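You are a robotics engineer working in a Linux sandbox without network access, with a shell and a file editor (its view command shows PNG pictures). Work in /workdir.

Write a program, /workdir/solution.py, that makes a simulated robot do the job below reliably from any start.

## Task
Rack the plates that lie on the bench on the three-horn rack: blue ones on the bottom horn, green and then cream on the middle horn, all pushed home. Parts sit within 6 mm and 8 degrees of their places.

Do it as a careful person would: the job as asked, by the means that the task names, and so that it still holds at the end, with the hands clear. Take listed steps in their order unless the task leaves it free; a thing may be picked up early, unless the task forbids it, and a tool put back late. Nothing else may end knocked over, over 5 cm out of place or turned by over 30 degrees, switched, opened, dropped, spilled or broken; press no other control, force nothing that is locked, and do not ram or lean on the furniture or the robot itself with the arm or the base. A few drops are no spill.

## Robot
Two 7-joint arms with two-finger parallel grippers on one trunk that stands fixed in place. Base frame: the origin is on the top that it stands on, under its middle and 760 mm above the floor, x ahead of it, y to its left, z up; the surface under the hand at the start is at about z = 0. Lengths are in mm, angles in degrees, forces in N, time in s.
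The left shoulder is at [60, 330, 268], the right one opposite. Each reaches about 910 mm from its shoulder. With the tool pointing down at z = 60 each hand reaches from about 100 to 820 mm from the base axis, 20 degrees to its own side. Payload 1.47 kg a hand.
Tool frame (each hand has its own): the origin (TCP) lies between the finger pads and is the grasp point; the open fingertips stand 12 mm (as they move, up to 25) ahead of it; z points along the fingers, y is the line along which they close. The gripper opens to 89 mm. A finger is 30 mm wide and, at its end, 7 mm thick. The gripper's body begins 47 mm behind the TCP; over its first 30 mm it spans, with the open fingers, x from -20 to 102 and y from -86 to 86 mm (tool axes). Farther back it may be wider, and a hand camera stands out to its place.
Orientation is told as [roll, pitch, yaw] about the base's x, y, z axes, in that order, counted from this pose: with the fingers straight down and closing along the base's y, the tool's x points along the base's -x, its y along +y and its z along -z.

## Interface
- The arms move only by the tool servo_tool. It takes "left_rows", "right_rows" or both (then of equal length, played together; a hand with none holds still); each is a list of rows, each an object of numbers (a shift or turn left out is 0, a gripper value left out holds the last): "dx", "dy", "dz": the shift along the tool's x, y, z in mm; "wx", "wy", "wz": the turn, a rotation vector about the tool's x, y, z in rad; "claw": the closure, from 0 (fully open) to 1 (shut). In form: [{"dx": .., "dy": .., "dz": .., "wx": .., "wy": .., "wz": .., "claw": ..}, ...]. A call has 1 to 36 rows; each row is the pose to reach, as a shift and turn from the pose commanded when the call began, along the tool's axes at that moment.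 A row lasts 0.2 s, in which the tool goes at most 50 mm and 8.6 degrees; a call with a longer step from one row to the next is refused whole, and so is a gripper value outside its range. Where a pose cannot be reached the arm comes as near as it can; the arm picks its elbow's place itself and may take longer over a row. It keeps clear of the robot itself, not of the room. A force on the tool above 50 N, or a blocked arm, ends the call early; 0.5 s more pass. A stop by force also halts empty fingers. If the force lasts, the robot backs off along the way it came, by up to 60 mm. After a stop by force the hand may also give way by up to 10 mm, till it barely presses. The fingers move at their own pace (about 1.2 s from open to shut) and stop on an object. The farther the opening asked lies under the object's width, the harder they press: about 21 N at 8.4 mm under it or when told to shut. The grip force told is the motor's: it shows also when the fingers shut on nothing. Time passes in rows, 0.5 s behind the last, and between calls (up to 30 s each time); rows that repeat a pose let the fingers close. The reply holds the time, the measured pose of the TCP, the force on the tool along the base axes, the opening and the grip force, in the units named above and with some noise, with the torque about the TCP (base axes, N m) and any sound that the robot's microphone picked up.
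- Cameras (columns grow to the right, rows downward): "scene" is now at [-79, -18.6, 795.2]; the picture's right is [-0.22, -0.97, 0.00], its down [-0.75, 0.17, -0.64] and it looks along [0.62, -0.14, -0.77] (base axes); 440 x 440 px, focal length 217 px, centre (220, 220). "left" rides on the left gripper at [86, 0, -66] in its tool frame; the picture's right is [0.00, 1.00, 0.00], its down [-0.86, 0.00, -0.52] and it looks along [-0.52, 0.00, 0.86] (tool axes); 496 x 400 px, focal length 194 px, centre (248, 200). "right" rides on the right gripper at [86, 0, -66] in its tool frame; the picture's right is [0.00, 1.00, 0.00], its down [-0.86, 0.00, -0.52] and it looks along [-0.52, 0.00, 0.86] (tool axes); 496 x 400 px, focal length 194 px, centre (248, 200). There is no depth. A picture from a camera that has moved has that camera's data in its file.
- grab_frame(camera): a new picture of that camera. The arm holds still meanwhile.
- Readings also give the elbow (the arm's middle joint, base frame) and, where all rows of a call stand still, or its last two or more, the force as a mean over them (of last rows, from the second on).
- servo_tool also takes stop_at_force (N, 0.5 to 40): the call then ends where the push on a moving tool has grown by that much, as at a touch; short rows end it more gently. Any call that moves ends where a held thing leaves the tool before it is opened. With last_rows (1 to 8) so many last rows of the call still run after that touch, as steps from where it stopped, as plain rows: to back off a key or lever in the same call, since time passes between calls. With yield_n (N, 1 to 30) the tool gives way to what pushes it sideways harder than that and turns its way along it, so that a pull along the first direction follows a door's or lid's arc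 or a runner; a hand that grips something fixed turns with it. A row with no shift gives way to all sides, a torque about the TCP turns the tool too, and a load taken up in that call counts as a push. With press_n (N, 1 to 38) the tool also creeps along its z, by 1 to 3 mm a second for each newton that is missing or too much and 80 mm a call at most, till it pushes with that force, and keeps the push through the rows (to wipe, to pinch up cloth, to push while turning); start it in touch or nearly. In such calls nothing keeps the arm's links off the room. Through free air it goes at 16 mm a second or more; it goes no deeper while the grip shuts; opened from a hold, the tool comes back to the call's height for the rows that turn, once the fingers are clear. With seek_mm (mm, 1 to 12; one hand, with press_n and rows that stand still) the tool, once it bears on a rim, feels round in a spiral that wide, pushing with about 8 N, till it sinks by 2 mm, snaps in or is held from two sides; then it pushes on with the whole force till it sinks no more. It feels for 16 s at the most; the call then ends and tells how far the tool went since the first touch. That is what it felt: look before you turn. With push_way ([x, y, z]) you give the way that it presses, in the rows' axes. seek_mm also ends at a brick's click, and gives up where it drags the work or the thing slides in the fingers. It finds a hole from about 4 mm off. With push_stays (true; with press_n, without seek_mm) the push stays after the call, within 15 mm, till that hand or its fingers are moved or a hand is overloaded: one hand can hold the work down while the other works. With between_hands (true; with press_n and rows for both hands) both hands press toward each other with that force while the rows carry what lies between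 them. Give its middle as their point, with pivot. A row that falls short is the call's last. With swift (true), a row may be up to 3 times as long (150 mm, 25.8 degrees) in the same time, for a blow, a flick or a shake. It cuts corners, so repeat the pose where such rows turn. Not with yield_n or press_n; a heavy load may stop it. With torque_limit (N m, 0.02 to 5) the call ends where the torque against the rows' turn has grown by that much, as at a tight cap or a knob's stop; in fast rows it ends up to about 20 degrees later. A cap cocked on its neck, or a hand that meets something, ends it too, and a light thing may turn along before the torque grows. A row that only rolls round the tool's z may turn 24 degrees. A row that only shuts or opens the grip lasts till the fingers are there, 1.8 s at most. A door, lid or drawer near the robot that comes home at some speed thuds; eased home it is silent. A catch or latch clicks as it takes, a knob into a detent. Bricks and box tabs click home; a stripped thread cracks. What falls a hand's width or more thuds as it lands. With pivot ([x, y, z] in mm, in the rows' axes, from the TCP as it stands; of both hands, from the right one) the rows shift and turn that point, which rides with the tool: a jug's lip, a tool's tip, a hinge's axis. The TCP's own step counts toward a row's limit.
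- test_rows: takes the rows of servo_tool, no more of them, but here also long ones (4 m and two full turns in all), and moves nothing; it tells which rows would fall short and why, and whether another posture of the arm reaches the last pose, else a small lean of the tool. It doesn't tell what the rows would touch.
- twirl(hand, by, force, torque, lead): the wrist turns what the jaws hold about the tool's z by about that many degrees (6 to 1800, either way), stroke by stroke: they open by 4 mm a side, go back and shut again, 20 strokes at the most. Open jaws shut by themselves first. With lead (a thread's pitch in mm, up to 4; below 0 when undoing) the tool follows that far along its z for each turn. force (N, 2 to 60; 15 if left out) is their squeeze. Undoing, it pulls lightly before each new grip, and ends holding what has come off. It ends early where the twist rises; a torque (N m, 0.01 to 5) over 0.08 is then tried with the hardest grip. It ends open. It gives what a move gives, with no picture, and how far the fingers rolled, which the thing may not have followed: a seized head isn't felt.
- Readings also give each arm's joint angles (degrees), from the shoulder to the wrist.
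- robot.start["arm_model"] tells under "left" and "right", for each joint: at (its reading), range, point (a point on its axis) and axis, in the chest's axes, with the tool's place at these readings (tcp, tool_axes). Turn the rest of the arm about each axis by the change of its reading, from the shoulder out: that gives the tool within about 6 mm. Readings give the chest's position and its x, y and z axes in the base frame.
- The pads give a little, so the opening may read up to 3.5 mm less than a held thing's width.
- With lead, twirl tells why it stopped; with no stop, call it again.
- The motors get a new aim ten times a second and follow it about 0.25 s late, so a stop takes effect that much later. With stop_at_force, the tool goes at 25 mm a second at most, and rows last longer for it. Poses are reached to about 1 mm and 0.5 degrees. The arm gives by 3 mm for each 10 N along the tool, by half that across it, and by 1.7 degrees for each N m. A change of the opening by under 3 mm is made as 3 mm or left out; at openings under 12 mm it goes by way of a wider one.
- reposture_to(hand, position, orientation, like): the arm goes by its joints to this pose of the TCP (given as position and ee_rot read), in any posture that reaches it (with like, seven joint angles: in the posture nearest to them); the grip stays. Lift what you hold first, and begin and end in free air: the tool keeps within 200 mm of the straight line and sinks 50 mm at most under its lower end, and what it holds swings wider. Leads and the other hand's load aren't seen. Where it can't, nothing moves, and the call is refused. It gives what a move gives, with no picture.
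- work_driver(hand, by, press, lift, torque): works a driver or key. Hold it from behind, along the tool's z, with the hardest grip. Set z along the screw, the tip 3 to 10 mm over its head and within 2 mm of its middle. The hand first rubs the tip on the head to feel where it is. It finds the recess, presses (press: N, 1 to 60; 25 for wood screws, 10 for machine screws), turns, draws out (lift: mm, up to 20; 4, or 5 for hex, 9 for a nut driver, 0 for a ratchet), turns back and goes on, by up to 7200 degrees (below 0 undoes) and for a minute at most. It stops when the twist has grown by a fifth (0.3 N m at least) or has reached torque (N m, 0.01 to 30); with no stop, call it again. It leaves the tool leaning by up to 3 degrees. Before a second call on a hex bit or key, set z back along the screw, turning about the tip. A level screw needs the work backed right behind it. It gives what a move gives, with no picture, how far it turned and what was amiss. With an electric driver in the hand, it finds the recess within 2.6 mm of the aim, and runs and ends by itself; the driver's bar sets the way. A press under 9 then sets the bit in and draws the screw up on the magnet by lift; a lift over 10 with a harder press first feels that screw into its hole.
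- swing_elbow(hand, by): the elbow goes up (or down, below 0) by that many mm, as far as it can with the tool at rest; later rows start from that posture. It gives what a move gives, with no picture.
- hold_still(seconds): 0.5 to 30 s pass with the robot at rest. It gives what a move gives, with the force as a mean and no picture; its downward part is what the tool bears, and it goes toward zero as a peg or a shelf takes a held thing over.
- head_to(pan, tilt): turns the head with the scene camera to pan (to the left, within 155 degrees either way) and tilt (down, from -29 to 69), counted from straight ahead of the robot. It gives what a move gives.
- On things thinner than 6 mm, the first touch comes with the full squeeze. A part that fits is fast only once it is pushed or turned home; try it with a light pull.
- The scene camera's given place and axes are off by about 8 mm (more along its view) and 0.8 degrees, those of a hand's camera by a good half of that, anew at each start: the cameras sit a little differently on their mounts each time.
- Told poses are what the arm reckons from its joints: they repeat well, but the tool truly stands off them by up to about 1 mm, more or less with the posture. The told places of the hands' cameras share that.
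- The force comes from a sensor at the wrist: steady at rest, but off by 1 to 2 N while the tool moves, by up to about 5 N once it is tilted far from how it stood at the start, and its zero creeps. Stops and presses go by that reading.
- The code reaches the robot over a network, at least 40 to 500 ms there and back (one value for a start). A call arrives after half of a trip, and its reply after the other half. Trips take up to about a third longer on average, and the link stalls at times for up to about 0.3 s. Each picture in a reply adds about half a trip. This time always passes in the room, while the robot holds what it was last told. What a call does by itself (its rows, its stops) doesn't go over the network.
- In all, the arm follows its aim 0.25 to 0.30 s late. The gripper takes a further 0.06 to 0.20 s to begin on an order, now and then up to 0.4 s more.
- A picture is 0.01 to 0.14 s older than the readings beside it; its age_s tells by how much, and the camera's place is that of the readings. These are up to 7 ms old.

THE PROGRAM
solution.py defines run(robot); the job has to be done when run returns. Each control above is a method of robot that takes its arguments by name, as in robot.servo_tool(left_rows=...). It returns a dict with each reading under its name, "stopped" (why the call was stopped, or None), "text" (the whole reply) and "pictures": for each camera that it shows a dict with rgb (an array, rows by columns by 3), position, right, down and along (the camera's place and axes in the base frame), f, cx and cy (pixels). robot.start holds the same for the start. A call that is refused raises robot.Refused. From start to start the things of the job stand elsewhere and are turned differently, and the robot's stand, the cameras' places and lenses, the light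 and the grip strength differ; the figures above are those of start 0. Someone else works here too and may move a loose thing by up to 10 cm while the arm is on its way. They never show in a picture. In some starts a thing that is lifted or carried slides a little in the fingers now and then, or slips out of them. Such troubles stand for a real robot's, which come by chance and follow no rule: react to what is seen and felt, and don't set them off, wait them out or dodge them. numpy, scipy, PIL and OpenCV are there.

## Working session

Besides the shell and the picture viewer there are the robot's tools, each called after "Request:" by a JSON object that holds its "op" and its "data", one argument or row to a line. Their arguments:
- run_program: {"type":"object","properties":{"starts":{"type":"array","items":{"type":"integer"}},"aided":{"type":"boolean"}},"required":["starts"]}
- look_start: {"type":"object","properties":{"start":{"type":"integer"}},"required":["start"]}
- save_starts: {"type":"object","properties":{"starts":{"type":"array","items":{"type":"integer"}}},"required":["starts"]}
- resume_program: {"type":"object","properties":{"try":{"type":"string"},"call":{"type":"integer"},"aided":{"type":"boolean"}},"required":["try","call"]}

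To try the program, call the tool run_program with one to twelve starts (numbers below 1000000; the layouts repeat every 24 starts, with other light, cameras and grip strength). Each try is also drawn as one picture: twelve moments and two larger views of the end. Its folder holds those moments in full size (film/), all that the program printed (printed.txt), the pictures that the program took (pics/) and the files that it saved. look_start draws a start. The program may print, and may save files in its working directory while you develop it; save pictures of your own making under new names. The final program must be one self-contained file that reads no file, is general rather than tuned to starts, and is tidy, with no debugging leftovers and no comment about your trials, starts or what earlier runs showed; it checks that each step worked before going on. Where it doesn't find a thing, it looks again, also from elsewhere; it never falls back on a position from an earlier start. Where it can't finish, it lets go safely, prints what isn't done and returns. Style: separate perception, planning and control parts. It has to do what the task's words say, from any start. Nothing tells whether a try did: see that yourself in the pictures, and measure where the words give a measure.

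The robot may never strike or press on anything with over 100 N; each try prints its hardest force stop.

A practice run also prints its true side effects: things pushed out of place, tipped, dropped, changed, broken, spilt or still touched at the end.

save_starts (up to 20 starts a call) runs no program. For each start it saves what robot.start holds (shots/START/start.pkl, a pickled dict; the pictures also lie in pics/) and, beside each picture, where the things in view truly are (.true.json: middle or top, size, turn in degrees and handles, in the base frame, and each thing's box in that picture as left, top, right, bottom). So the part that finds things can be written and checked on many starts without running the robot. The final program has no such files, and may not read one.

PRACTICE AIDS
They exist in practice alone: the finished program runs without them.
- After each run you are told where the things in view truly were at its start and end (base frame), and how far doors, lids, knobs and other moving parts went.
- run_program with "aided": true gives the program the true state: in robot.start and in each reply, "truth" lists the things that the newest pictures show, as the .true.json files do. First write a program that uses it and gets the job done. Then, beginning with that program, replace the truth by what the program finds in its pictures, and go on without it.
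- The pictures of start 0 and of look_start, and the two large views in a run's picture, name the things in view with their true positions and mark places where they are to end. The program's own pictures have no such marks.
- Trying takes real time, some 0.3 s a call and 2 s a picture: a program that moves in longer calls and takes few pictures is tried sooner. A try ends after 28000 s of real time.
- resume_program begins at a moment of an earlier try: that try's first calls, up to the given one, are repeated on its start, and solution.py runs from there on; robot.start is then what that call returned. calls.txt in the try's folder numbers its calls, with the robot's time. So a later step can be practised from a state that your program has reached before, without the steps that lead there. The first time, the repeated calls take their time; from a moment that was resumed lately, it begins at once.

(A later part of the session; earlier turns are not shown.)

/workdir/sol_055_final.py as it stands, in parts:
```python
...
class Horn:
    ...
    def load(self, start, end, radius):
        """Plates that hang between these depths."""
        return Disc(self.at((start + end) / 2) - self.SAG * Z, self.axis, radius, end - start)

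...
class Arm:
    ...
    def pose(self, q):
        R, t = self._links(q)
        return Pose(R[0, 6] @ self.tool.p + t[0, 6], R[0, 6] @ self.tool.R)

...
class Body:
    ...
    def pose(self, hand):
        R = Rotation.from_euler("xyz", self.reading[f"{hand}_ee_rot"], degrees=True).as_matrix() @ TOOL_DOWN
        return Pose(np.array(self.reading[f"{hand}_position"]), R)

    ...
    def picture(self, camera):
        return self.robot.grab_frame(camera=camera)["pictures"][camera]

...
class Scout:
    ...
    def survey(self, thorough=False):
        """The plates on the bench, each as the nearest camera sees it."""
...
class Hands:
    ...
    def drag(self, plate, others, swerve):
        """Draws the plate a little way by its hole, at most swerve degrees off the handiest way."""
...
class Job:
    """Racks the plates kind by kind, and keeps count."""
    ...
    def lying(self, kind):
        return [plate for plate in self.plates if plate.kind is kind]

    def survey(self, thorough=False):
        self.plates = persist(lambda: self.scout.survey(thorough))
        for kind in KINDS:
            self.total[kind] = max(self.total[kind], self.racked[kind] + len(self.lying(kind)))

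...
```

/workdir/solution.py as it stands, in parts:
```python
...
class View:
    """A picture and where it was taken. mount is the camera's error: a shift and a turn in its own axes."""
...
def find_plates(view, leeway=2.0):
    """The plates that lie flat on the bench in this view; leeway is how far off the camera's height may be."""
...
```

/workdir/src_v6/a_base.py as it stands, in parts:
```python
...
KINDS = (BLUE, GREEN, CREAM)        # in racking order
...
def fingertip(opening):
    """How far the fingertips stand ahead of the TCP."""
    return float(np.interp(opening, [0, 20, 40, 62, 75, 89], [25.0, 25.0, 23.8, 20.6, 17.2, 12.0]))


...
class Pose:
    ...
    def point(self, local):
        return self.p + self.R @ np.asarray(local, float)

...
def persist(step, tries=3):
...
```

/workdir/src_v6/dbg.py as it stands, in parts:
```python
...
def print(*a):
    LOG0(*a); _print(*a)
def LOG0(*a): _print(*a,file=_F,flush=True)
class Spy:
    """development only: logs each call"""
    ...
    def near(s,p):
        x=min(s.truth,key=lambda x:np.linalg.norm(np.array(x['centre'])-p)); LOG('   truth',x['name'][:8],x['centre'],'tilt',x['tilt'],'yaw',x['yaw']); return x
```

Request:
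{"op": "run_program", "data": {
  "starts": [156,157,158,159,160,161]
}}

```text
start 156: the program ran to its end; ended at 1853 s after 1016 calls; force stops 0; side effects: none; picture: runs/055_start156/film.png
truly, at the start (base frame, mm): two-kilo weight plate middle [468.0, -34.0, 10.0], turned 87.0 degrees; two-kilo weight plate middle [460.0, -510.0, 10.0], turned 92.0 degrees; two-kilo weight plate middle [464.0, -262.0, 10.0], turned 101.0 degrees; one-kilo weight plate middle [459.0, 181.0, 8.0], turned 101.0 degrees; one-kilo weight plate middle [665.0, 179.0, 8.0], turned 102.0 degrees; one-kilo weight plate middle [707.0, -180.0, 8.0], turned 88.0 degrees; one-kilo weight plate middle [682.0, -530.0, 8.0], turned 88.0 degrees; half-kilo weight plate middle [481.0, -698.0, 6.0], turned 94.0 degrees; half-kilo weight plate middle [694.0, -7.0, 6.0], turned 96.0 degrees; half-kilo weight plate middle [709.0, -362.0, 6.0], turned 91.0 degrees; half-kilo weight plate middle [657.0, -703.0, 6.0], turned 92.0 degrees; five-kilo weight plate middle [233.0, -600.0, 145.0], turned 92.0 degrees
truly, at the end (base frame, mm): two-kilo weight plate middle [256.0, -600.0, 146.0], turned 84.0 degrees; two-kilo weight plate middle [295.0, -600.0, 148.0], turned 92.0 degrees; two-kilo weight plate middle [276.0, -600.0, 147.0], turned 90.0 degrees; one-kilo weight plate middle [259.0, -600.0, 386.0], turned 86.0 degrees; one-kilo weight plate middle [275.0, -600.0, 387.0], turned 89.0 degrees; half-kilo weight plate middle [315.0, -600.0, 389.0], turned 90.0 degrees; half-kilo weight plate middle [302.0, -600.0, 388.0], turned 90.0 degrees; half-kilo weight plate middle [328.0, -600.0, 390.0], turned 90.0 degrees; one-and-a-half-kilo weight plate middle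 [248.0, -600.0, 601.0], turned 95.0 degrees; one-and-a-half-kilo weight plate middle [229.0, -600.0, 600.0], turned 92.0 degrees; five-kilo weight plate middle [233.0, -600.0, 145.0], turned 92.0 degrees
truly, parts that move: check scale tare button slides from 0 (shut) to 2 (open) mm: -0 at the start, -0 to -0 on the way, -0 at the end
Racked 3 blue, 4 green, 4 cream.

start 157: the program ran to its end; ended at 1708 s after 990 calls; force stops 0; side effects: none; picture: runs/055_start157/film.png
truly, at the start (base frame, mm): two-kilo weight plate middle [454.0, -40.0, 10.0], turned 83.0 degrees; two-kilo weight plate middle [442.0, -510.0, 10.0], turned 92.0 degrees; two-kilo weight plate middle [456.0, -273.0, 10.0], turned 95.0 degrees; one-kilo weight plate middle [457.0, 185.0, 8.0], turned 99.0 degrees; one-kilo weight plate middle [691.0, 197.0, 8.0], turned 96.0 degrees; one-kilo weight plate middle [689.0, -182.0, 8.0], turned 91.0 degrees; one-kilo weight plate middle [679.0, -541.0, 8.0], turned 93.0 degrees; half-kilo weight plate middle [495.0, -695.0, 6.0], turned 90.0 degrees; half-kilo weight plate middle [699.0, 8.0, 6.0], turned 93.0 degrees; half-kilo weight plate middle [675.0, -358.0, 6.0], turned 80.0 degrees; half-kilo weight plate middle [679.0, -739.0, 6.0], turned 105.0 degrees; five-kilo weight plate middle [233.0, -600.0, 145.0], turned 92.0 degrees
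truly, at the end (base frame, mm): two-kilo weight plate middle [256.0, -600.0, 146.0], turned 86.0 degrees; two-kilo weight plate middle [296.0, -600.0, 148.0], turned 90.0 degrees; two-kilo weight plate middle [276.0, -600.0, 147.0], turned 90.0 degrees; one-kilo weight plate middle [259.0, -600.0, 386.0], turned 87.0 degrees; one-kilo weight plate middle [275.0, -600.0, 387.0], turned 89.0 degrees; half-kilo weight plate middle [315.0, -600.0, 389.0], turned 90.0 degrees; half-kilo weight plate middle [302.0, -600.0, 388.0], turned 87.0 degrees; half-kilo weight plate middle [328.0, -600.0, 390.0], turned 91.0 degrees; one-and-a-half-kilo weight plate middle [248.0, -600.0, 601.0], turned 95.0 degrees; one-and-a-half-kilo weight plate middle [229.0, -600.0, 600.0], turned 92.0 degrees; five-kilo weight plate middle [233.0, -600.0, 145.0], turned 92.0 degrees
truly, parts that move: check scale tare button slides from 0 (shut) to 2 (open) mm: -0 at the start, -0 to -0 on the way, -0 at the end
Racked 3 blue, 4 green, 4 cream.

start 158: the program ran to its end; ended at 2295 s after 1103 calls; force stops 0; side effects: none; picture: runs/055_start158/film.png
truly, at the start (base frame, mm): two-kilo weight plate middle [452.0, -37.0, 10.0], turned 94.0 degrees; two-kilo weight plate middle [468.0, -495.0, 10.0], turned 105.0 degrees; two-kilo weight plate middle [476.0, -259.0, 10.0], turned 96.0 degrees; one-kilo weight plate middle [461.0, 202.0, 8.0], turned 83.0 degrees; one-kilo weight plate middle [651.0, 177.0, 8.0], turned 89.0 degrees; one-kilo weight plate middle [690.0, -186.0, 8.0], turned 99.0 degrees; one-kilo weight plate middle [704.0, -551.0, 8.0], turned 87.0 degrees; half-kilo weight plate middle [489.0, -709.0, 6.0], turned 91.0 degrees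; half-kilo weight plate middle [672.0, -4.0, 6.0], turned 88.0 degrees; half-kilo weight plate middle [681.0, -374.0, 6.0], turned 86.0 degrees; half-kilo weight plate middle [683.0, -755.0, 6.0], turned 90.0 degrees; one-and-a-half-kilo weight plate middle [248.0, -600.0, 601.0], turned 95.0 degrees; one-and-a-half-kilo weight plate middle [230.0, -600.0, 600.0], turned 92.0 degrees
truly, at the end (base frame, mm): two-kilo weight plate middle [256.0, -600.0, 146.0], turned 87.0 degrees; two-kilo weight plate middle [297.0, -600.0, 148.0], turned 91.0 degrees; two-kilo weight plate middle [275.0, -600.0, 147.0], turned 90.0 degrees; one-kilo weight plate middle [244.0, -600.0, 385.0], turned -68.0 degrees; one-kilo weight plate middle [259.0, -600.0, 386.0], turned 88.0 degrees; one-kilo weight plate middle [275.0, -600.0, 387.0], turned 89.0 degrees; half-kilo weight plate middle [315.0, -600.0, 389.0], turned 92.0 degrees; half-kilo weight plate middle [302.0, -600.0, 388.0], turned 90.0 degrees; half-kilo weight plate middle [328.0, -600.0, 390.0], turned 90.0 degrees; one-and-a-half-kilo weight plate middle [248.0, -600.0, 601.0], turned 95.0 degrees; one-and-a-half-kilo weight plate middle [230.0, -600.0, 600.0], turned 92.0 degrees; five-kilo weight plate middle [233.0, -600.0, 145.0], turned 92.0 degrees
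truly, parts that move: check scale tare button slides from 0 (shut) to 2 (open) mm: -0 at the start, -0 to -0 on the way, -0 at the end
Racked 3 blue, 4 green, 4 cream.

start 159: the program ran to its end; ended at 1757 s after 988 calls; force stops 0; side effects: none; picture: runs/055_start159/film.png
truly, at the start (base frame, mm): two-kilo weight plate middle [467.0, -36.0, 10.0], turned 84.0 degrees; two-kilo weight plate middle [458.0, -509.0, 10.0], turned 89.0 degrees; two-kilo weight plate middle [488.0, -256.0, 10.0], turned 91.0 degrees; one-kilo weight plate middle [463.0, 205.0, 8.0], turned 95.0 degrees; one-kilo weight plate middle [658.0, 185.0, 8.0], turned 100.0 degrees; one-kilo weight plate middle [707.0, -195.0, 8.0], turned 89.0 degrees; one-kilo weight plate middle [705.0, -544.0, 8.0], turned 85.0 degrees; half-kilo weight plate middle [502.0, -692.0, 6.0], turned 88.0 degrees; half-kilo weight plate middle [709.0, -25.0, 6.0], turned 93.0 degrees; half-kilo weight plate middle [673.0, -367.0, 6.0], turned 87.0 degrees; half-kilo weight plate middle [669.0, -749.0, 6.0], turned 80.0 degrees; one-and-a-half-kilo weight plate middle [248.0, -600.0, 601.0], turned 95.0 degrees; five-kilo weight plate middle [233.0, -600.0, 145.0], turned 92.0 degrees
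truly, at the end (base frame, mm): two-kilo weight plate middle [256.0, -600.0, 146.0], turned 84.0 degrees; two-kilo weight plate middle [297.0, -600.0, 148.0], turned 90.0 degrees; two-kilo weight plate middle [276.0, -600.0, 147.0], turned 90.0 degrees; one-kilo weight plate middle [259.0, -600.0, 386.0], turned 86.0 degrees; one-kilo weight plate middle [275.0, -600.0, 387.0], turned 89.0 degrees; half-kilo weight plate middle [315.0, -600.0, 389.0], turned 90.0 degrees; half-kilo weight plate middle [302.0, -600.0, 388.0], turned 88.0 degrees; half-kilo weight plate middle [328.0, -600.0, 390.0], turned 91.0 degrees; one-and-a-half-kilo weight plate middle [248.0, -600.0, 601.0], turned 95.0 degrees; one-and-a-half-kilo weight plate middle [229.0, -600.0, 600.0], turned 92.0 degrees; five-kilo weight plate middle [233.0, -600.0, 145.0], turned 92.0 degrees
truly, parts that move: check scale tare button slides from 0 (shut) to 2 (open) mm: -0 at the start, -0 to -0 on the way, -0 at the end
Racked 3 blue, 4 green, 4 cream.

start 160: the program ran to its end; ended at 1777 s after 965 calls; force stops 0; side effects: none; picture: runs/055_start160/film.png
truly, at the start (base frame, mm): two-kilo weight plate middle [410.0, -34.0, 10.0], turned 90.0 degrees; two-kilo weight plate middle [391.0, -495.0, 10.0], turned 92.0 degrees; two-kilo weight plate middle [410.0, -270.0, 10.0], turned 84.0 degrees; one-kilo weight plate middle [420.0, 201.0, 8.0], turned 91.0 degrees; one-kilo weight plate middle [608.0, 164.0, 8.0], turned 87.0 degrees; one-kilo weight plate middle [639.0, -190.0, 8.0], turned 94.0 degrees; one-kilo weight plate middle [611.0, -540.0, 8.0], turned 89.0 degrees; half-kilo weight plate middle [433.0, -710.0, 6.0], turned 89.0 degrees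; half-kilo weight plate middle [654.0, -12.0, 6.0], turned 86.0 degrees; half-kilo weight plate middle [616.0, -364.0, 6.0], turned 84.0 degrees; half-kilo weight plate middle [639.0, -755.0, 6.0], turned 67.0 degrees; one-and-a-half-kilo weight plate middle [198.0, -600.0, 601.0], turned 95.0 degrees; one-and-a-half-kilo weight plate middle [180.0, -600.0, 600.0], turned 92.0 degrees; five-kilo weight plate middle [184.0, -600.0, 145.0], turned 92.0 degrees
truly, at the end (base frame, mm): two-kilo weight plate middle [206.0, -600.0, 146.0], turned 89.0 degrees; two-kilo weight plate middle [246.0, -600.0, 148.0], turned 92.0 degrees; two-kilo weight plate middle [226.0, -600.0, 147.0], turned 90.0 degrees; half-kilo weight plate middle [266.0, -600.0, 389.0], turned 97.0 degrees; half-kilo weight plate middle [279.0, -600.0, 390.0], turned 90.0 degrees; one-and-a-half-kilo weight plate middle [198.0, -600.0, 601.0], turned 95.0 degrees; one-and-a-half-kilo weight plate middle [180.0, -600.0, 600.0], turned 92.0 degrees
truly, parts that move: check scale tare button slides from 0 (shut) to 2 (open) mm: -0 at the start, -0 to -0 on the way, -0 at the end
Racked 3 blue, 4 green, 4 cream.

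start 161: the program ran to its end; ended at 1856 s after 1008 calls; force stops 0; side effects: none; picture: runs/055_start161/film.png
truly, at the start (base frame, mm): two-kilo weight plate middle [468.0, -34.0, 10.0], turned 92.0 degrees; two-kilo weight plate middle [472.0, -485.0, 10.0], turned 97.0 degrees; two-kilo weight plate middle [463.0, -252.0, 10.0], turned 91.0 degrees; one-kilo weight plate middle [477.0, 201.0, 8.0], turned 80.0 degrees; one-kilo weight plate middle [693.0, 197.0, 8.0], turned 95.0 degrees; one-kilo weight plate middle [668.0, -169.0, 8.0], turned 91.0 degrees; one-kilo weight plate middle [676.0, -545.0, 8.0], turned 89.0 degrees; half-kilo weight plate middle [463.0, -686.0, 6.0], turned 102.0 degrees; half-kilo weight plate middle [661.0, 21.0, 6.0], turned 88.0 degrees; half-kilo weight plate middle [680.0, -353.0, 6.0], turned 88.0 degrees; half-kilo weight plate middle [675.0, -750.0, 6.0], turned 124.0 degrees; one-and-a-half-kilo weight plate middle [248.0, -600.0, 601.0], turned 95.0 degrees; one-and-a-half-kilo weight plate middle [229.0, -600.0, 600.0], turned 92.0 degrees
truly, at the end (base frame, mm): two-kilo weight plate middle [256.0, -600.0, 146.0], turned 86.0 degrees; two-kilo weight plate middle [296.0, -600.0, 148.0], turned 92.0 degrees; two-kilo weight plate middle [276.0, -600.0, 147.0], turned 90.0 degrees; one-kilo weight plate middle [259.0, -600.0, 386.0], turned 86.0 degrees; one-kilo weight plate middle [275.0, -600.0, 387.0], turned 90.0 degrees; half-kilo weight plate middle [315.0, -600.0, 389.0], turned 91.0 degrees; half-kilo weight plate middle [302.0, -600.0, 388.0], turned 90.0 degrees; half-kilo weight plate middle [328.0, -600.0, 390.0], turned 92.0 degrees; one-and-a-half-kilo weight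 plate middle [248.0, -600.0, 601.0], turned 95.0 degrees; one-and-a-half-kilo weight plate middle [229.0, -600.0, 600.0], turned 92.0 degrees; five-kilo weight plate middle [233.0, -600.0, 145.0], turned 92.0 degrees
truly, parts that move: check scale tare button slides from 0 (shut) to 2 (open) mm: -0 at the start, -0 to -0 on the way, -0 at the end
Racked 3 blue, 4 green, 4 cream.
```

```bash
cd /workdir && cat endpics.py; cat mont.py | head -20; for s in 156 157 158 159 160 161; do echo $s $(cat runs/055_start$s/printed.txt | head -5) $(ls runs/055_start$s/pics/*.png | wc -l); done; sed -n 300,306p runs/055_start158/calls.txt
```

```text
import sys,glob,cv2,numpy as np
rows=[]
for d in sorted(sum((glob.glob(f'runs/{p}*') for p in sys.argv[1:]),[])):
    f=sorted(glob.glob(d+'/pics/*_right.png'),key=lambda s:int(s.split('/')[-1].split('_')[0]))[-2:]
    im=np.hstack([cv2.imread(x)[20:270,130:400] for x in f]); cv2.putText(im,d.split('start')[1],(4,18),0,.6,(0,255,255),2); rows.append(im)
while len(rows)%3: rows.append(rows[0]*0)
cv2.imwrite('/tmp/end.png',np.vstack([np.hstack(rows[i:i+3]) for i in range(0,len(rows),3)]))
import cv2, numpy as np, sys
# usage: mont.py out scale cols files...
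out,sc,cols=sys.argv[1],float(sys.argv[2]),int(sys.argv[3])
ims=[]
for f in sys.argv[4:]:
    a=cv2.imread(f); a=(255*(a/255.)**0.75).astype(np.uint8)
    a=cv2.resize(a,None,fx=sc,fy=sc,interpolation=cv2.INTER_CUBIC)
    cv2.putText(a,'/'.join(f.split('/')[-3::2]),(4,14),0,0.45,(0,255,255),1)
    ims.append(a)
h=max(i.shape[0] for i in ims); w=max(i.shape[1] for i in ims)
rows=(len(ims)+cols-1)//cols
M=np.zeros((rows*h,cols*w,3),np.uint8)
for k,i in enumerate(ims): M[k//cols*h:k//cols*h+i.shape[0],k%cols*w:k%cols*w+i.shape[1]]=i
cv2.imwrite(out,M)
156 Racked 3 blue, 4 green, 4 cream. 126
157 Racked 3 blue, 4 green, 4 cream. 128
158 Racked 3 blue, 4 green, 4 cream. 144
159 Racked 3 blue, 4 green, 4 cream. 127
160 Racked 3 blue, 4 green, 4 cream. 126
161 Racked 3 blue, 4 green, 4 cream. 132
300 596.0 s servo_tool
301 600.9 s servo_tool
302 604.0 s servo_tool
303 605.7 s servo_tool
304 607.1 s hold_still
305 607.5 s grab_frame
306 609.7 s servo_tool
```

```bash
cd /workdir && python3 endpics.py 055 && python3 - <<'E'
import glob,json,numpy as np
# which pictures were taken where, start 158
for s in (158,):
    out=[]
    for f in sorted(glob.glob(f'/workdir/runs/055_start{s}/pics/*.json'),key=lambda s:int(s.split('/')[-1].split('_')[0])):
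        j=json.load(open(f)); n=f.split('/')[-1][:-5]
        if int(n.split('_')[0])>80: out.append(n[:-3].replace('_ri','r').replace('_l','l')+str(np.round(np.array(j['position'])/10).astype(int).tolist()).replace(' ',''))
    print(' '.join(out))
E
```

```text
081r[38,-39,41] 084r[45,-44,29] 088r[55,-50,41] 091r[55,-52,21] 095r[48,-43,21] 097l[58,23,50] 098r[60,-44,50] 102l[53,-1,21] 127r[42,-49,22] 131r[40,-49,21] 137r[39,-49,21] 144r[39,-49,22] 189l[58,23,50] 190r[60,-44,50] 193r[55,-24,22] 206l[58,23,50] 207r[60,-44,50] 210l[52,-9,21] 233r[42,-49,22] 236r[40,-48,21] 243r[39,-48,22] 249r[39,-48,22] 307l[58,23,50] 308r[60,-44,50] 313r[56,-52,22] 326l[58,23,50] 327r[60,-44,50] 330l[52,-4,21] 352r[42,-49,22] 355r[39,-48,21] 395l[58,23,50] 396r[60,-44,50] 397l[58,23,50] 398r[60,-44,50] 403l[48,29,50] 409l[48,-11,50] 415r[52,-31,50] 421r[48,-43,21] 425l[58,23,50] 426r[60,-44,50] 430l[53,18,22] 451r[42,-49,44] 454r[39,-49,44] 483l[58,23,50] 484r[60,-44,50] 487l[70,23,22] 508r[42,-49,44] 511r[39,-49,44] 582l[58,23,50] 583r[60,-44,50] 587r[67,-11,22] 598l[58,23,50] 599r[60,-44,50] 602l[59,-8,22] 623r[42,-49,44] 626r[39,-49,44] 653l[58,23,50] 654r[60,-44,50] 658r[76,-53,22] 670l[58,23,50] 671r[60,-44,50] 675l[51,-14,22] 696r[42,-49,44] 699r[39,-49,44] 725l[58,23,50] 726r[60,-44,50] 727l[58,23,50] 728r[60,-44,50] 733l[48,29,50] 739l[48,-11,50] 745r[52,-31,50] 751r[38,-39,41] 754l[58,23,50] 755r[60,-44,50] 759l[73,4,22] 780r[42,-49,44] 783r[39,-49,43] 832l[58,23,50] 833r[60,-44,50] 837r[71,-31,22] 849l[58,23,50] 850r[60,-44,50] 853l[56,-16,22] 873r[42,-49,44] 876r[39,-49,44] 901l[58,23,50] 902r[60,-44,50] 907r[53,-76,22] 919l[58,23,50] 920r[60,-44,50] 924l[53,-19,22] 945r[42,-49,44] 948r[39,-49,44] 975l[58,23,50] 976r[60,-44,50] 982r[55,-73,19] 991l[58,23,50] 992r[60,-44,50]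 997r[54,-73,19] 1007l[58,23,50] 1008r[60,-44,50] 1013r[54,-73,19] 1023l[58,23,50] 1024r[60,-44,50] 1030r[53,-73,19] 1039l[58,23,50] 1040r[60,-44,50] 1045r[53,-72,19] 1054l[58,23,50] 1055r[60,-44,50] 1064r[55,-74,21] 1073l[58,23,50] 1074r[60,-44,50] 1079r[59,-78,22] 1092l[58,23,50] 1093r[60,-44,50] 1097l[54,-15,22] 1118r[42,-49,44] 1121r[39,-49,43] 1146l[58,23,50] 1147r[60,-44,50] 1148l[58,23,50] 1149r[60,-44,50] 1154l[48,29,50] 1160l[48,-11,50] 1166r[52,-31,50] 1173r[38,-39,41]
```

View /tmp/end.png

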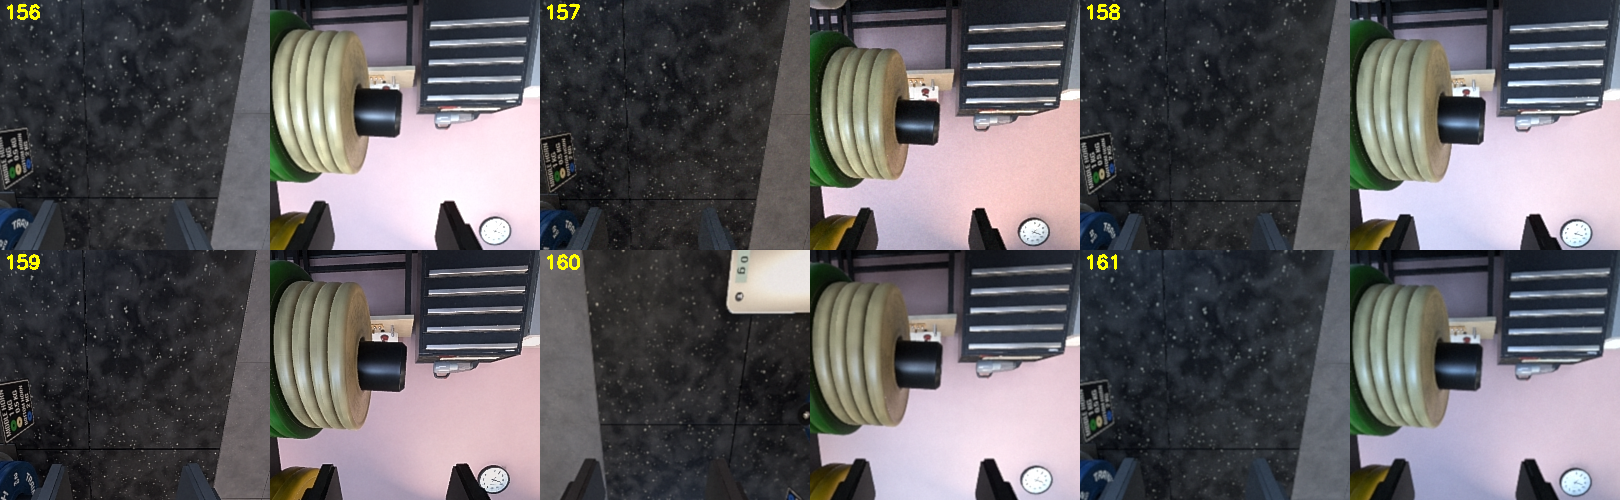

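```bash
cd /workdir && d=runs/055_start158/pics && python3 mont.py /tmp/m.png 0.8 4 $d/982_right.png $d/997_right.png $d/1013_right.png $d/1030_right.png $d/1045_right.png $d/1064_right.png $d/1079_right.png $d/1074_right.png && cat > t34.py <<'E'
import json,cv2,numpy as np
from solution import *
d='runs/055_start158/pics/'
def pic(f):
    j=json.load(open(d+f+'.json')); j['rgb']=cv2.imread(d+f+'.png')[...,::-1]; return j
for n in (976,982,992,997,1008,1013,1024,1030,1040,1045,1055,1064,1074,1079):
    p=pic(f'{n}_right'); print(n,np.round(p['position']),np.round(p['along'],2),[(q.kind.name,np.round(q.xy,1).tolist(),round(q.lift,1)) for q in find_plates(View(p,np.zeros(6),True))])
E
python3 t34.py; awk '$2>1890 && $2<1985' runs/055_start158/calls.txt | tr '\n' ';'
```

```text
976 [ 599. -440.  505.] [-0.31 -0.   -0.95] [('cream', [681.7, -762.6], np.float64(2.7))]
982 [ 546. -732.  189.] [ 0.69  0.15 -0.7 ] [('cream', [677.6, -755.0], np.float64(0.0))]
992 [ 599. -440.  504.] [-0.31 -0.   -0.95] [('cream', [679.7, -761.4], np.float64(3.6))]
997 [ 542. -733.  188.] [ 0.7   0.15 -0.7 ] [('cream', [675.5, -753.5], np.float64(-0.1))]
1008 [ 599. -441.  504.] [-0.31  0.   -0.95] [('cream', [674.2, -756.4], np.float64(4.9))]
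1013 [ 537. -728.  188.] [ 0.7   0.14 -0.7 ] [('cream', [670.8, -750.1], np.float64(0.1))]
1024 [ 599. -440.  505.] [-0.31  0.   -0.95] [('cream', [669.2, -753.7], np.float64(3.9))]
1030 [ 531. -726.  188.] [ 0.7   0.15 -0.7 ] [('cream', [665.6, -746.2], np.float64(0.3))]
1040 [ 598. -440.  504.] [-0.31  0.   -0.95] [('cream', [665.8, -750.1], np.float64(5.1))]
1045 [ 529. -722.  188.] [ 0.7   0.15 -0.7 ] [('cream', [662.5, -744.3], np.float64(0.1))]
1055 [ 599. -441.  505.] [-0.31  0.   -0.95] [('cream', [662.4, -748.7], np.float64(4.0))]
1064 [ 552. -739.  206.] [ 0.59  0.22 -0.77] [('cream', [659.2, -742.0], np.float64(0.5))]
1074 [ 599. -440.  504.] [-0.31 -0.   -0.95] [('cream', [650.3, -739.3], np.float64(5.3))]
1079 [ 587. -780.  221.] [-0.    0.52 -0.86] [('cream', [648.0, -735.0], np.float64(1.3))]
915 1891.9 s servo_tool;916 1897.6 s servo_tool;917 1899.9 s servo_tool;918 1902.7 s reposture_to;919 1904.5 s reposture_to;920 1906.0 s reposture_to;921 1909.3 s servo_tool;922 1909.7 s grab_frame;923 1910.3 s grab_frame;924 1913.4 s servo_tool;925 1915.5 s reposture_to;926 1917.4 s reposture_to;927 1919.0 s reposture_to;928 1919.4 s grab_frame;929 1921.9 s servo_tool;930 1925.6 s servo_tool;931 1931.4 s servo_tool;932 1933.7 s servo_tool;933 1935.7 s reposture_to;934 1937.7 s reposture_to;935 1939.6 s reposture_to;936 1941.1 s reposture_to;937 1943.6 s servo_tool;938 1943.9 s grab_frame;939 1944.5 s grab_frame;940 1949.8 s servo_tool;941 1951.9 s reposture_to;942 1953.7 s reposture_to;943 1955.2 s reposture_to;944 1955.6 s grab_frame;945 1958.0 s servo_tool;946 1961.9 s servo_tool;947 1968.4 s servo_tool;948 1970.7 s servo_tool;949 1973.4 s reposture_to;950 1976.0 s reposture_to;951 1978.4 s reposture_to;952 1981.7 s servo_tool;953 1982.0 s grab_frame;954 1982.6 s grab_frame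;
```

View /tmp/m.png

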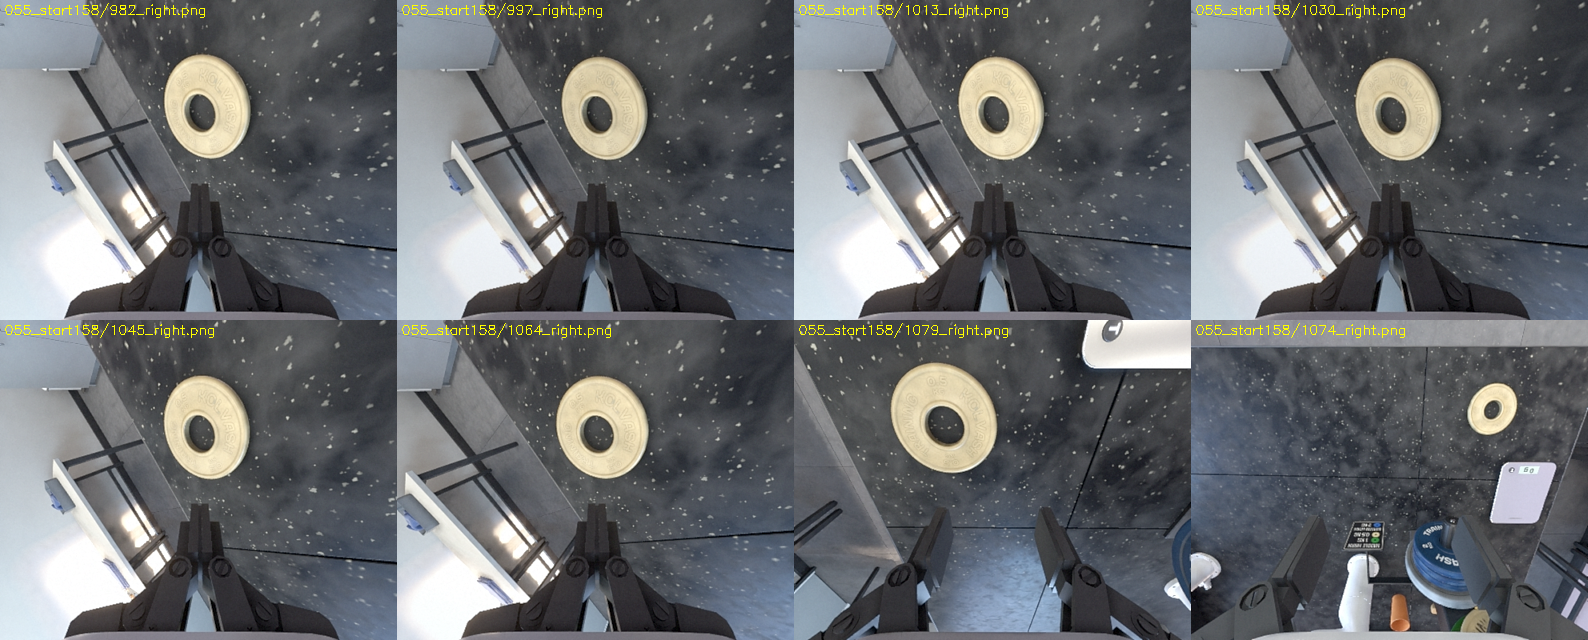

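```bash
cd /workdir && cat > src/x_drag.py <<'E'

def run(robot):
    spy=Spy(robot); job=Job(spy)
    persist(job.scout.prepare)
    for k in range(2):
        job.survey()
        sh=job.body.arms['right'].shoulder[:2]
        plate=max(job.lying(KINDS[2]),key=lambda p:np.linalg.norm(p.xy-sh)*(p.xy[1]<-500))
        others=[o for o in job.plates if o is not plate]
        LOG0('@@ DRAG',plate.xy)
        feel=job.body.feel
        def spied(hand,way,force,speed=25.0):
            r=feel(hand,way,force,speed); P=job.body.pose(hand)
            LOG0('@@ feel',r,'aim tip',way[-1].point([0,0,fingertip(0)]),'tip',P.point([0,0,fingertip(0)]),'z',P.R[:,2]*10); job.body.picture(hand); spy.near(plate.centre); return r
        job.body.feel=spied
        job.hands.drag(plate,others,75)
        job.body.feel=feel
    job.survey()
E
sh build.sh x_dev x_drag; grep -n "def fingertip" -A6 src/a_base.py; grep -n "^KINDS" -B14 -A5 src/a_base.py
```

```text
77:def fingertip(opening):
78-    """How far the fingertips stand ahead of the TCP."""
79-    return float(np.interp(opening, [0, 20, 40, 62, 75, 89], [25.0, 25.0, 23.8, 20.6, 17.2, 12.0]))
80-
81-
82-@dataclass(frozen=True)
83-class Pose:
26-    radius: float
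27-    thickness: float
28-    weight: float
29-    horn: str
30-    play: float         # left behind it on the horn, so that the hand does not squeeze the stack
31-    pinch: float        # how far from its middle the faces are pinched
32-    reach: float        # how far from its shoulder an arm can lift it
33-    tint: tuple         # weights of red, green and blue that set it off from the bench
34-    hue: tuple          # and those that set it off from a light wall, too
35-
36-
37-BLUE = Kind("blue", 95.0, 19.0, 19.6, "bottom", 1.3, 74.0, 590.0, (-0.9, 0.0, 1.0), (-0.9, 0.0, 1.0))
38-GREEN = Kind("green", 80.0, 15.0, 9.8, "middle", 0.65, 60.0, 750.0, (-0.45, 1.0, -0.45), (-0.5, 1.0, -0.5))
39-CREAM = Kind("cream", 67.5, 12.5, 4.9, "middle", 0.55, 54.0, 750.0, (0.6, 0.2, -0.5), (0.4, 0.6, -1.0))
40:KINDS = (BLUE, GREEN, CREAM)        # in racking order
41-
42-HOLE_RADIUS = 25.5
43-RIM_EDGE = 4.3                      # radius of the rim's round edges
44-PAD_IN_HOLE = 20.9                  # from the hole's middle to a finger pad that lies against its wall
45-FULL_OPENING = 89.0
```

Request:
{"op": "run_program", "data": {
  "starts": [158],
  "aided": true
}}

```text
start 158: the program ran to its end; ended at 192 s after 111 calls; force stops 0; side effects: none; picture: runs/056_start158/film.png
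truly, at the start (base frame, mm): two-kilo weight plate middle [452.0, -37.0, 10.0], turned 94.0 degrees; two-kilo weight plate middle [468.0, -495.0, 10.0], turned 105.0 degrees; two-kilo weight plate middle [476.0, -259.0, 10.0], turned 96.0 degrees; one-kilo weight plate middle [461.0, 202.0, 8.0], turned 83.0 degrees; one-kilo weight plate middle [651.0, 177.0, 8.0], turned 89.0 degrees; one-kilo weight plate middle [690.0, -186.0, 8.0], turned 99.0 degrees; one-kilo weight plate middle [704.0, -551.0, 8.0], turned 87.0 degrees; half-kilo weight plate middle [489.0, -709.0, 6.0], turned 91.0 degrees; half-kilo weight plate middle [672.0, -4.0, 6.0], turned 88.0 degrees; half-kilo weight plate middle [681.0, -374.0, 6.0], turned 86.0 degrees; half-kilo weight plate middle [683.0, -755.0, 6.0], turned 90.0 degrees; one-and-a-half-kilo weight plate middle [248.0, -600.0, 601.0], turned 95.0 degrees; one-and-a-half-kilo weight plate middle [230.0, -600.0, 600.0], turned 92.0 degrees
truly, at the end (base frame, mm): two-kilo weight plate middle [452.0, -37.0, 10.0], turned 94.0 degrees; two-kilo weight plate middle [468.0, -495.0, 10.0], turned 105.0 degrees; two-kilo weight plate middle [476.0, -259.0, 10.0], turned 96.0 degrees; one-kilo weight plate middle [461.0, 202.0, 8.0], turned 83.0 degrees; one-kilo weight plate middle [651.0, 177.0, 8.0], turned 89.0 degrees; one-kilo weight plate middle [690.0, -186.0, 8.0], turned 99.0 degrees; one-kilo weight plate middle [704.0, -551.0, 8.0], turned 87.0 degrees; half-kilo weight plate middle [489.0, -709.0, 6.0], turned 91.0 degrees; half-kilo weight plate middle [672.0, -4.0, 6.0], turned 88.0 degrees; half-kilo weight plate middle [681.0, -374.0, 6.0], turned 86.0 degrees; half-kilo weight plate middle [675.0, -747.0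, 6.0], turned 91.0 degrees; one-and-a-half-kilo weight plate middle [248.0, -600.0, 601.0], turned 95.0 degrees; one-and-a-half-kilo weight plate middle [230.0, -600.0, 600.0], turned 92.0 degrees; five-kilo weight plate middle [234.0, -600.0, 145.0], turned 92.0 degrees
truly, parts that move: check scale tare button slides from 0 (shut) to 2 (open) mm: -0 at the start, -0 to -0 on the way, -0 at the end
```

```bash
cd /workdir && sed -n '/@@ DRAG/,$p' runs/056_start158/calls.log | grep -v "repos l\|grab_frame" | cut -c1-260 | head -40; ls runs/056_start158/pics/*right.png | tail -9
```

```text
@@ DRAG [ 680.3 -759.1]
  #79 servo2 r t124.9 p[530.2,-439.8,419.2] e[0.1,12.9,-179.9] F[-0.1,0.0,-0.3] T[0.0,-0.04,0.01] g0.0/19.6 q[-3,-8,-10,98,2,78,-14]  
  #80 repos r t127.1 p[684.7,-274.5,172.4] e[-18.4,1.9,155.0] F[-0.2,0.2,-0.4] T[0.0,-0.06,0.01] g0.0/19.2 q[17,28,-20,94,32,54,7]  
  #81 repos r t129.5 p[683.5,-468.7,91.0] e[-20.5,-2.5,103.6] F[-0.1,-0.2,0.0] T[0.02,-0.02,0.02] g0.0/19.8 q[21,41,-44,99,59,45,24]  
  #82 repos r t131.3 p[624.0,-683.3,134.0] e[-35.1,0.0,55.3] F[0.1,0.4,0.2] T[-0.05,0.02,-0.03] g0.0/19.5 q[24,52,-65,105,84,33,41]  
@@ hover right cream [ 680.3 -759.1] True offset [-0.9  2.2  0. ]
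  #84 servo6 r t134.8 p[667.8,-749.6,69.1] e[-35.1,0.0,55.3] F[-0.2,0.1,-0.1] T[-0.03,-0.04,0.01] g0.0/19.7 q[6,65,-56,84,87,34,42]  
  #85 servo15 r t138.7 p[667.6,-748.3,26.7] e[-35.1,0.0,55.3] F[0.1,0.0,0.3] T[0.0,0.01,0.01] g0.0/19.9 q[5,70,-54,82,92,32,39] {'stop_at_force': 5.5} 
@@ feel False aim tip [ 679.4 -757.     6.5] tip [ 679.4 -756.5    6.2] z [ 4.7 -3.3 -8.2]
   truth half-kil [683.0, -755.0, 6.0] tilt 0 yaw 90.0
  #87 servo24 r t145.2 p[621.9,-695.1,31.4] e[-34.7,0.2,55.3] F[0.1,-0.2,0.0] T[0.01,0.0,0.02] g0.0/19.9 q[15,61,-54,100,98,28,30] {'stop_at_force': 19.9} 
@@ feel False aim tip [ 634.1 -703.6   11.5] tip [ 633.6 -703.3   10.8] z [ 4.7 -3.3 -8.2]
   truth half-kil [679.0, -752.0, 6.0] tilt 0 yaw 90.0
  #89 servo7 r t148.0 p[589.6,-672.5,89.9] e[-34.8,0.3,55.3] F[0.1,-0.1,0.1] T[0.01,0.0,0.01] g0.0/20.0 q[24,50,-60,112,92,28,30]  
  #90 repos r t150.8 p[647.8,-377.1,208.2] e[-29.3,-5.8,130.3] F[-0.1,-0.3,-0.3] T[0.05,-0.05,0.03] g0.0/19.3 q[20,19,-37,106,48,55,10]  
  #91 repos r t152.8 p[502.8,-301.7,424.8] e[-3.7,10.6,-167.3] F[0.1,-0.2,-0.2] T[0.03,0.02,0.02] g0.0/19.8 q[14,-13,-11,101,3,82,-11]  
  #92 repos r t154.2 p[530.2,-442.3,418.8] e[-0.2,12.9,179.7] F[-0.2,-0.4,-0.4] T[0.03,-0.04,0.01] g0.0/19.6 q[0,-8,-13,98,2,78,-14]  
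  #93 servo2 r t156.7 p[529.7,-440.4,419.2] e[-0.1,13.1,179.8] F[-0.1,-0.1,0.1] T[0.01,-0.02,0.02] g88.8/0.0 q[0,-8,-13,98,1,77,-13]  
@@ survey False [('c', 681, -377), ('b', 466, -496), ('g', 650, 178), ('g', 702, -553), ('g', 461, 202), ('b', 474, -258), ('c', 671, -3), ('g', 691, -186), ('c', 487, -712), ('b', 451, -36), ('c', 677, -756)]
@@ DRAG [ 677.1 -755.6]
  #96 servo2 r t161.0 p[529.7,-440.4,419.5] e[-0.1,13.1,179.8] F[-0.1,-0.1,0.1] T[0.02,-0.02,0.02] g0.0/18.2 q[0,-8,-13,98,1,77,-13]  
  #97 repos r t163.2 p[550.8,-236.6,166.0] e[-24.2,-13.2,167.3] F[0.0,-0.4,0.2] T[0.05,-0.01,0.02] g0.0/19.2 q[11,15,-12,111,32,66,-2]  
  #98 repos r t165.3 p[620.4,-680.9,133.1] e[-35.2,-0.1,55.2] F[0.0,0.3,0.0] T[-0.05,-0.01,-0.02] g0.0/19.3 q[13,39,-47,107,68,19,46]  
@@ hover right cream [ 677.1 -755.6] True offset [-0.8  2.8  0. ]
  #100 servo6 r t168.3 p[665.0,-744.8,69.0] e[-34.7,0.0,55.5] F[-0.3,-0.2,-0.1] T[0.01,-0.05,0.03] g0.0/19.1 q[-2,55,-39,86,71,23,45]  
  #101 servo15 r t172.2 p[664.4,-744.3,26.7] e[-35.1,0.1,55.5] F[0.2,-0.2,0.5] T[0.03,0.05,0.01] g0.0/18.6 q[-5,59,-34,84,76,19,40] {'stop_at_force': 5.5} 
@@ feel False aim tip [ 676.3 -752.8    6.5] tip [ 676.2 -752.5    6.2] z [ 4.7 -3.3 -8.2]
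   truth half-kil [679.0, -752.0, 6.0] tilt 0 yaw 90.0
  #103 servo24 r t178.5 p[619.6,-691.4,32.6] e[-34.9,0.0,55.5] F[0.6,-0.4,1.5] T[-0.03,-0.01,0.01] g0.0/18.9 q[0,48,-31,101,86,12,27] {'stop_at_force': 19.9} 
@@ feel False aim tip [ 630.9 -699.5   11.5] tip [ 631.4 -699.5   12.1] z [ 4.7 -3.2 -8.2]
   truth half-kil [675.0, -747.0, 6.0] tilt 0 yaw 91.0
  #105 servo7 r t181.4 p[586.5,-668.4,90.1] e[-35.0,0.0,55.5] F[0.0,-0.1,0.0] T[0.01,-0.01,0.02] g0.0/18.9 q[7,35,-36,113,79,11,31]  
  #106 repos r t183.4 p[768.2,-341.0,469.0] e[-62.2,14.5,113.1] F[-0.3,0.0,0.1] T[-0.01,-0.04,0.02] g0.0/18.5 q[-8,11,7,92,46,20,21]  
  #107 repos r t185.8 p[676.2,-355.3,447.2] e[-29.7,28.9,151.2] F[0.1,-0.5,-0.3] T[0.06,-0.05,0.07] g0.0/19.0 q[-11,2,4,95,24,49,3]  
  #108 repos r t188.3 p[530.3,-439.5,419.5] e[-0.1,13.0,-180.0] F[-0.1,-0.2,0.1] T[0.02,-0.01,0.02] g0.0/18.8 q[-7,-8,-7,98,2,77,-14]  
  #109 servo2 r t191.0 p[530.3,-439.4,419.7] e[-0.1,13.1,-180.0] F[0.0,-0.2,0.2] T[0.03,0.0,0.03] g88.3/0.0 q[-7,-8,-7,98,2,77,-14]  
@@ survey False [('c', 680, -376), ('b', 466, -496), ('g', 650, 178), ('g', 702, -553), ('g', 461, 202), ('b', 474, -258), ('g', 690, -186), ('c', 671, -3), ('c', 486, -712), ('b', 451, -36), ('c', 673, -751)]
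runs/056_start158/pics/097_right.png
runs/056_start158/pics/104_right.png
runs/056_start158/pics/108_right.png
runs/056_start158/pics/110_right.png
runs/056_start158/pics/119_right.png
runs/056_start158/pics/124_right.png
runs/056_start158/pics/127_right.png
runs/056_start158/pics/130_right.png
runs/056_start158/pics/138_right.png
```

```bash
cd /workdir && d=runs/056_start158/pics && python3 mont.py /tmp/m.png 1.5 2 $d/108_right.png $d/110_right.png; grep -h -A4 "@@ hover right cream" runs/051*/calls.log runs/046*/calls.log runs/044*/calls.log | grep -B2 "stop_at_force': 19.9" | grep "19.9}" | cut -c1-230 | head -20
```

```text
  #806 servo24 r t1561.0 p[525.2,-625.9,34.7] e[35.5,0.0,131.9] F[-4.8,-5.4,7.8] T[-0.02,0.22,-0.02] g0.0/23.0 q[9,50,-38,93,-4,61,28] {'stop_at_force': 19.9} 
  #893 servo24 r t1743.4 p[607.3,-706.4,34.9] e[35.5,0.0,-124.6] F[1.8,-1.7,3.4] T[-0.09,-0.26,0.03] g0.0/22.3 q[15,60,-56,102,102,30,-155] {'stop_at_force': 19.9} 
  #908 servo24 r t1779.1 p[591.7,-697.0,34.8] e[-35.5,0.0,55.4] F[2.2,-1.9,3.4] T[-0.04,-0.32,0.0] g0.0/20.4 q[8,50,-43,105,99,19,19] {'stop_at_force': 19.9} 
  #883 servo24 r t1668.4 p[608.5,-695.7,35.5] e[-35.6,0.1,56.6] F[1.1,-1.6,5.1] T[0.03,-0.12,-0.06] g0.0/22.6 q[7,51,-42,102,96,19,21] {'stop_at_force': 19.9} 
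  #805 servo24 r t1478.3 p[534.4,-650.6,33.6] e[25.4,0.0,132.7] F[-4.2,-6.5,1.1] T[0.14,0.18,-0.14] g0.0/22.5 q[13,56,-51,93,20,58,10] {'stop_at_force': 19.9} 
  #843 servo24 r t1507.7 p[613.3,-685.1,35.9] e[-35.4,0.1,56.9] F[1.9,-3.0,3.7] T[0.2,-0.05,0.05] g0.0/23.1 q[8,50,-41,103,95,18,22] {'stop_at_force': 19.9} 
  #789 servo24 r t1361.0 p[534.7,-645.3,34.9] e[35.2,0.0,132.9] F[-3.2,-0.7,4.3] T[-0.07,0.12,0.01] g0.0/21.0 q[6,52,-37,89,-4,62,26] {'stop_at_force': 19.9} 
  #875 servo24 r t1524.9 p[606.5,-704.1,35.0] e[-35.5,-0.1,55.5] F[2.6,-1.5,3.8] T[-0.09,-0.01,0.0] g0.0/22.7 q[2,49,-36,102,92,15,22] {'stop_at_force': 19.9} 
  #824 servo24 r t1514.8 p[633.9,-676.0,35.9] e[25.7,0.2,-120.9] F[3.7,-3.3,3.2] T[0.0,-0.17,0.08] g0.0/22.9 q[9,54,-47,97,73,30,-136] {'stop_at_force': 19.9} 
  #970 servo24 r t1662.2 p[652.8,-695.9,35.4] e[-35.3,-0.2,58.1] F[3.7,-0.8,3.8] T[-0.17,0.14,-0.03] g0.0/21.3 q[3,54,-37,94,85,18,31] {'stop_at_force': 19.9} 
  #985 servo24 r t1691.2 p[638.1,-686.8,35.5] e[-35.4,0.1,58.0] F[3.7,-0.3,4.1] T[-0.14,0.07,-0.14] g0.0/19.5 q[5,52,-38,98,89,17,27] {'stop_at_force': 19.9} 
  #883 servo24 r t1495.8 p[630.9,-678.1,36.3] e[-25.5,-0.2,59.0] F[2.0,-1.0,2.0] T[-0.18,-0.2,0.0] g0.0/20.2 q[8,53,-45,97,71,30,45] {'stop_at_force': 19.9} 
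  #878 servo24 r t1930.5 p[613.5,-704.3,35.5] e[-35.2,-0.2,56.2] F[2.8,-1.5,3.0] T[-0.31,-0.13,-0.05] g0.0/22.8 q[5,52,-40,100,93,19,24] {'stop_at_force': 19.9} 
  #790 servo24 r t1442.1 p[585.6,-643.0,33.6] e[25.4,0.0,132.8] F[-3.6,-3.8,0.6] T[-0.03,-0.04,0.02] g0.0/23.6 q[9,61,-48,78,20,65,13] {'stop_at_force': 19.9} 
  #886 servo24 r t1626.3 p[675.5,-693.4,35.0] e[-35.5,0.1,59.1] F[1.8,-2.3,3.0] T[0.12,-0.16,0.05] g0.0/21.1 q[3,57,-38,90,82,19,35] {'stop_at_force': 19.9} 
  #903 servo24 r t1662.5 p[662.3,-685.1,34.9] e[35.3,0.0,-120.6] F[2.1,-2.4,3.1] T[0.04,-0.13,0.11] g0.0/22.0 q[8,57,-43,93,89,22,-149] {'stop_at_force': 19.9} 
  #919 servo24 r t1697.4 p[645.1,-675.2,35.0] e[-35.7,-0.1,59.4] F[2.5,-2.2,3.4] T[0.11,-0.13,0.12] g0.0/22.5 q[7,52,-39,98,91,18,26] {'stop_at_force': 19.9} 
  #938 servo24 r t1738.0 p[634.2,-664.5,36.1] e[-25.3,0.0,55.7] F[1.0,-1.1,3.9] T[0.05,-0.14,0.08] g0.0/18.7 q[11,54,-47,98,70,29,51] {'stop_at_force': 19.9} 
  #926 servo24 r t1538.0 p[616.6,-695.3,36.9] e[-25.2,-0.1,56.9] F[4.9,-3.9,2.7] T[0.02,-0.09,0.01] g0.0/23.0 q[7,54,-47,98,72,30,45] {'stop_at_force': 19.9} 
  #989 servo24 r t1855.5 p[615.7,-708.6,35.0] e[-35.4,-0.1,55.9] F[2.9,-0.1,2.0] T[-0.33,-0.09,-0.07] g0.0/22.7 q[12,59,-52,100,99,27,26] {'stop_at_force': 19.9} 
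```

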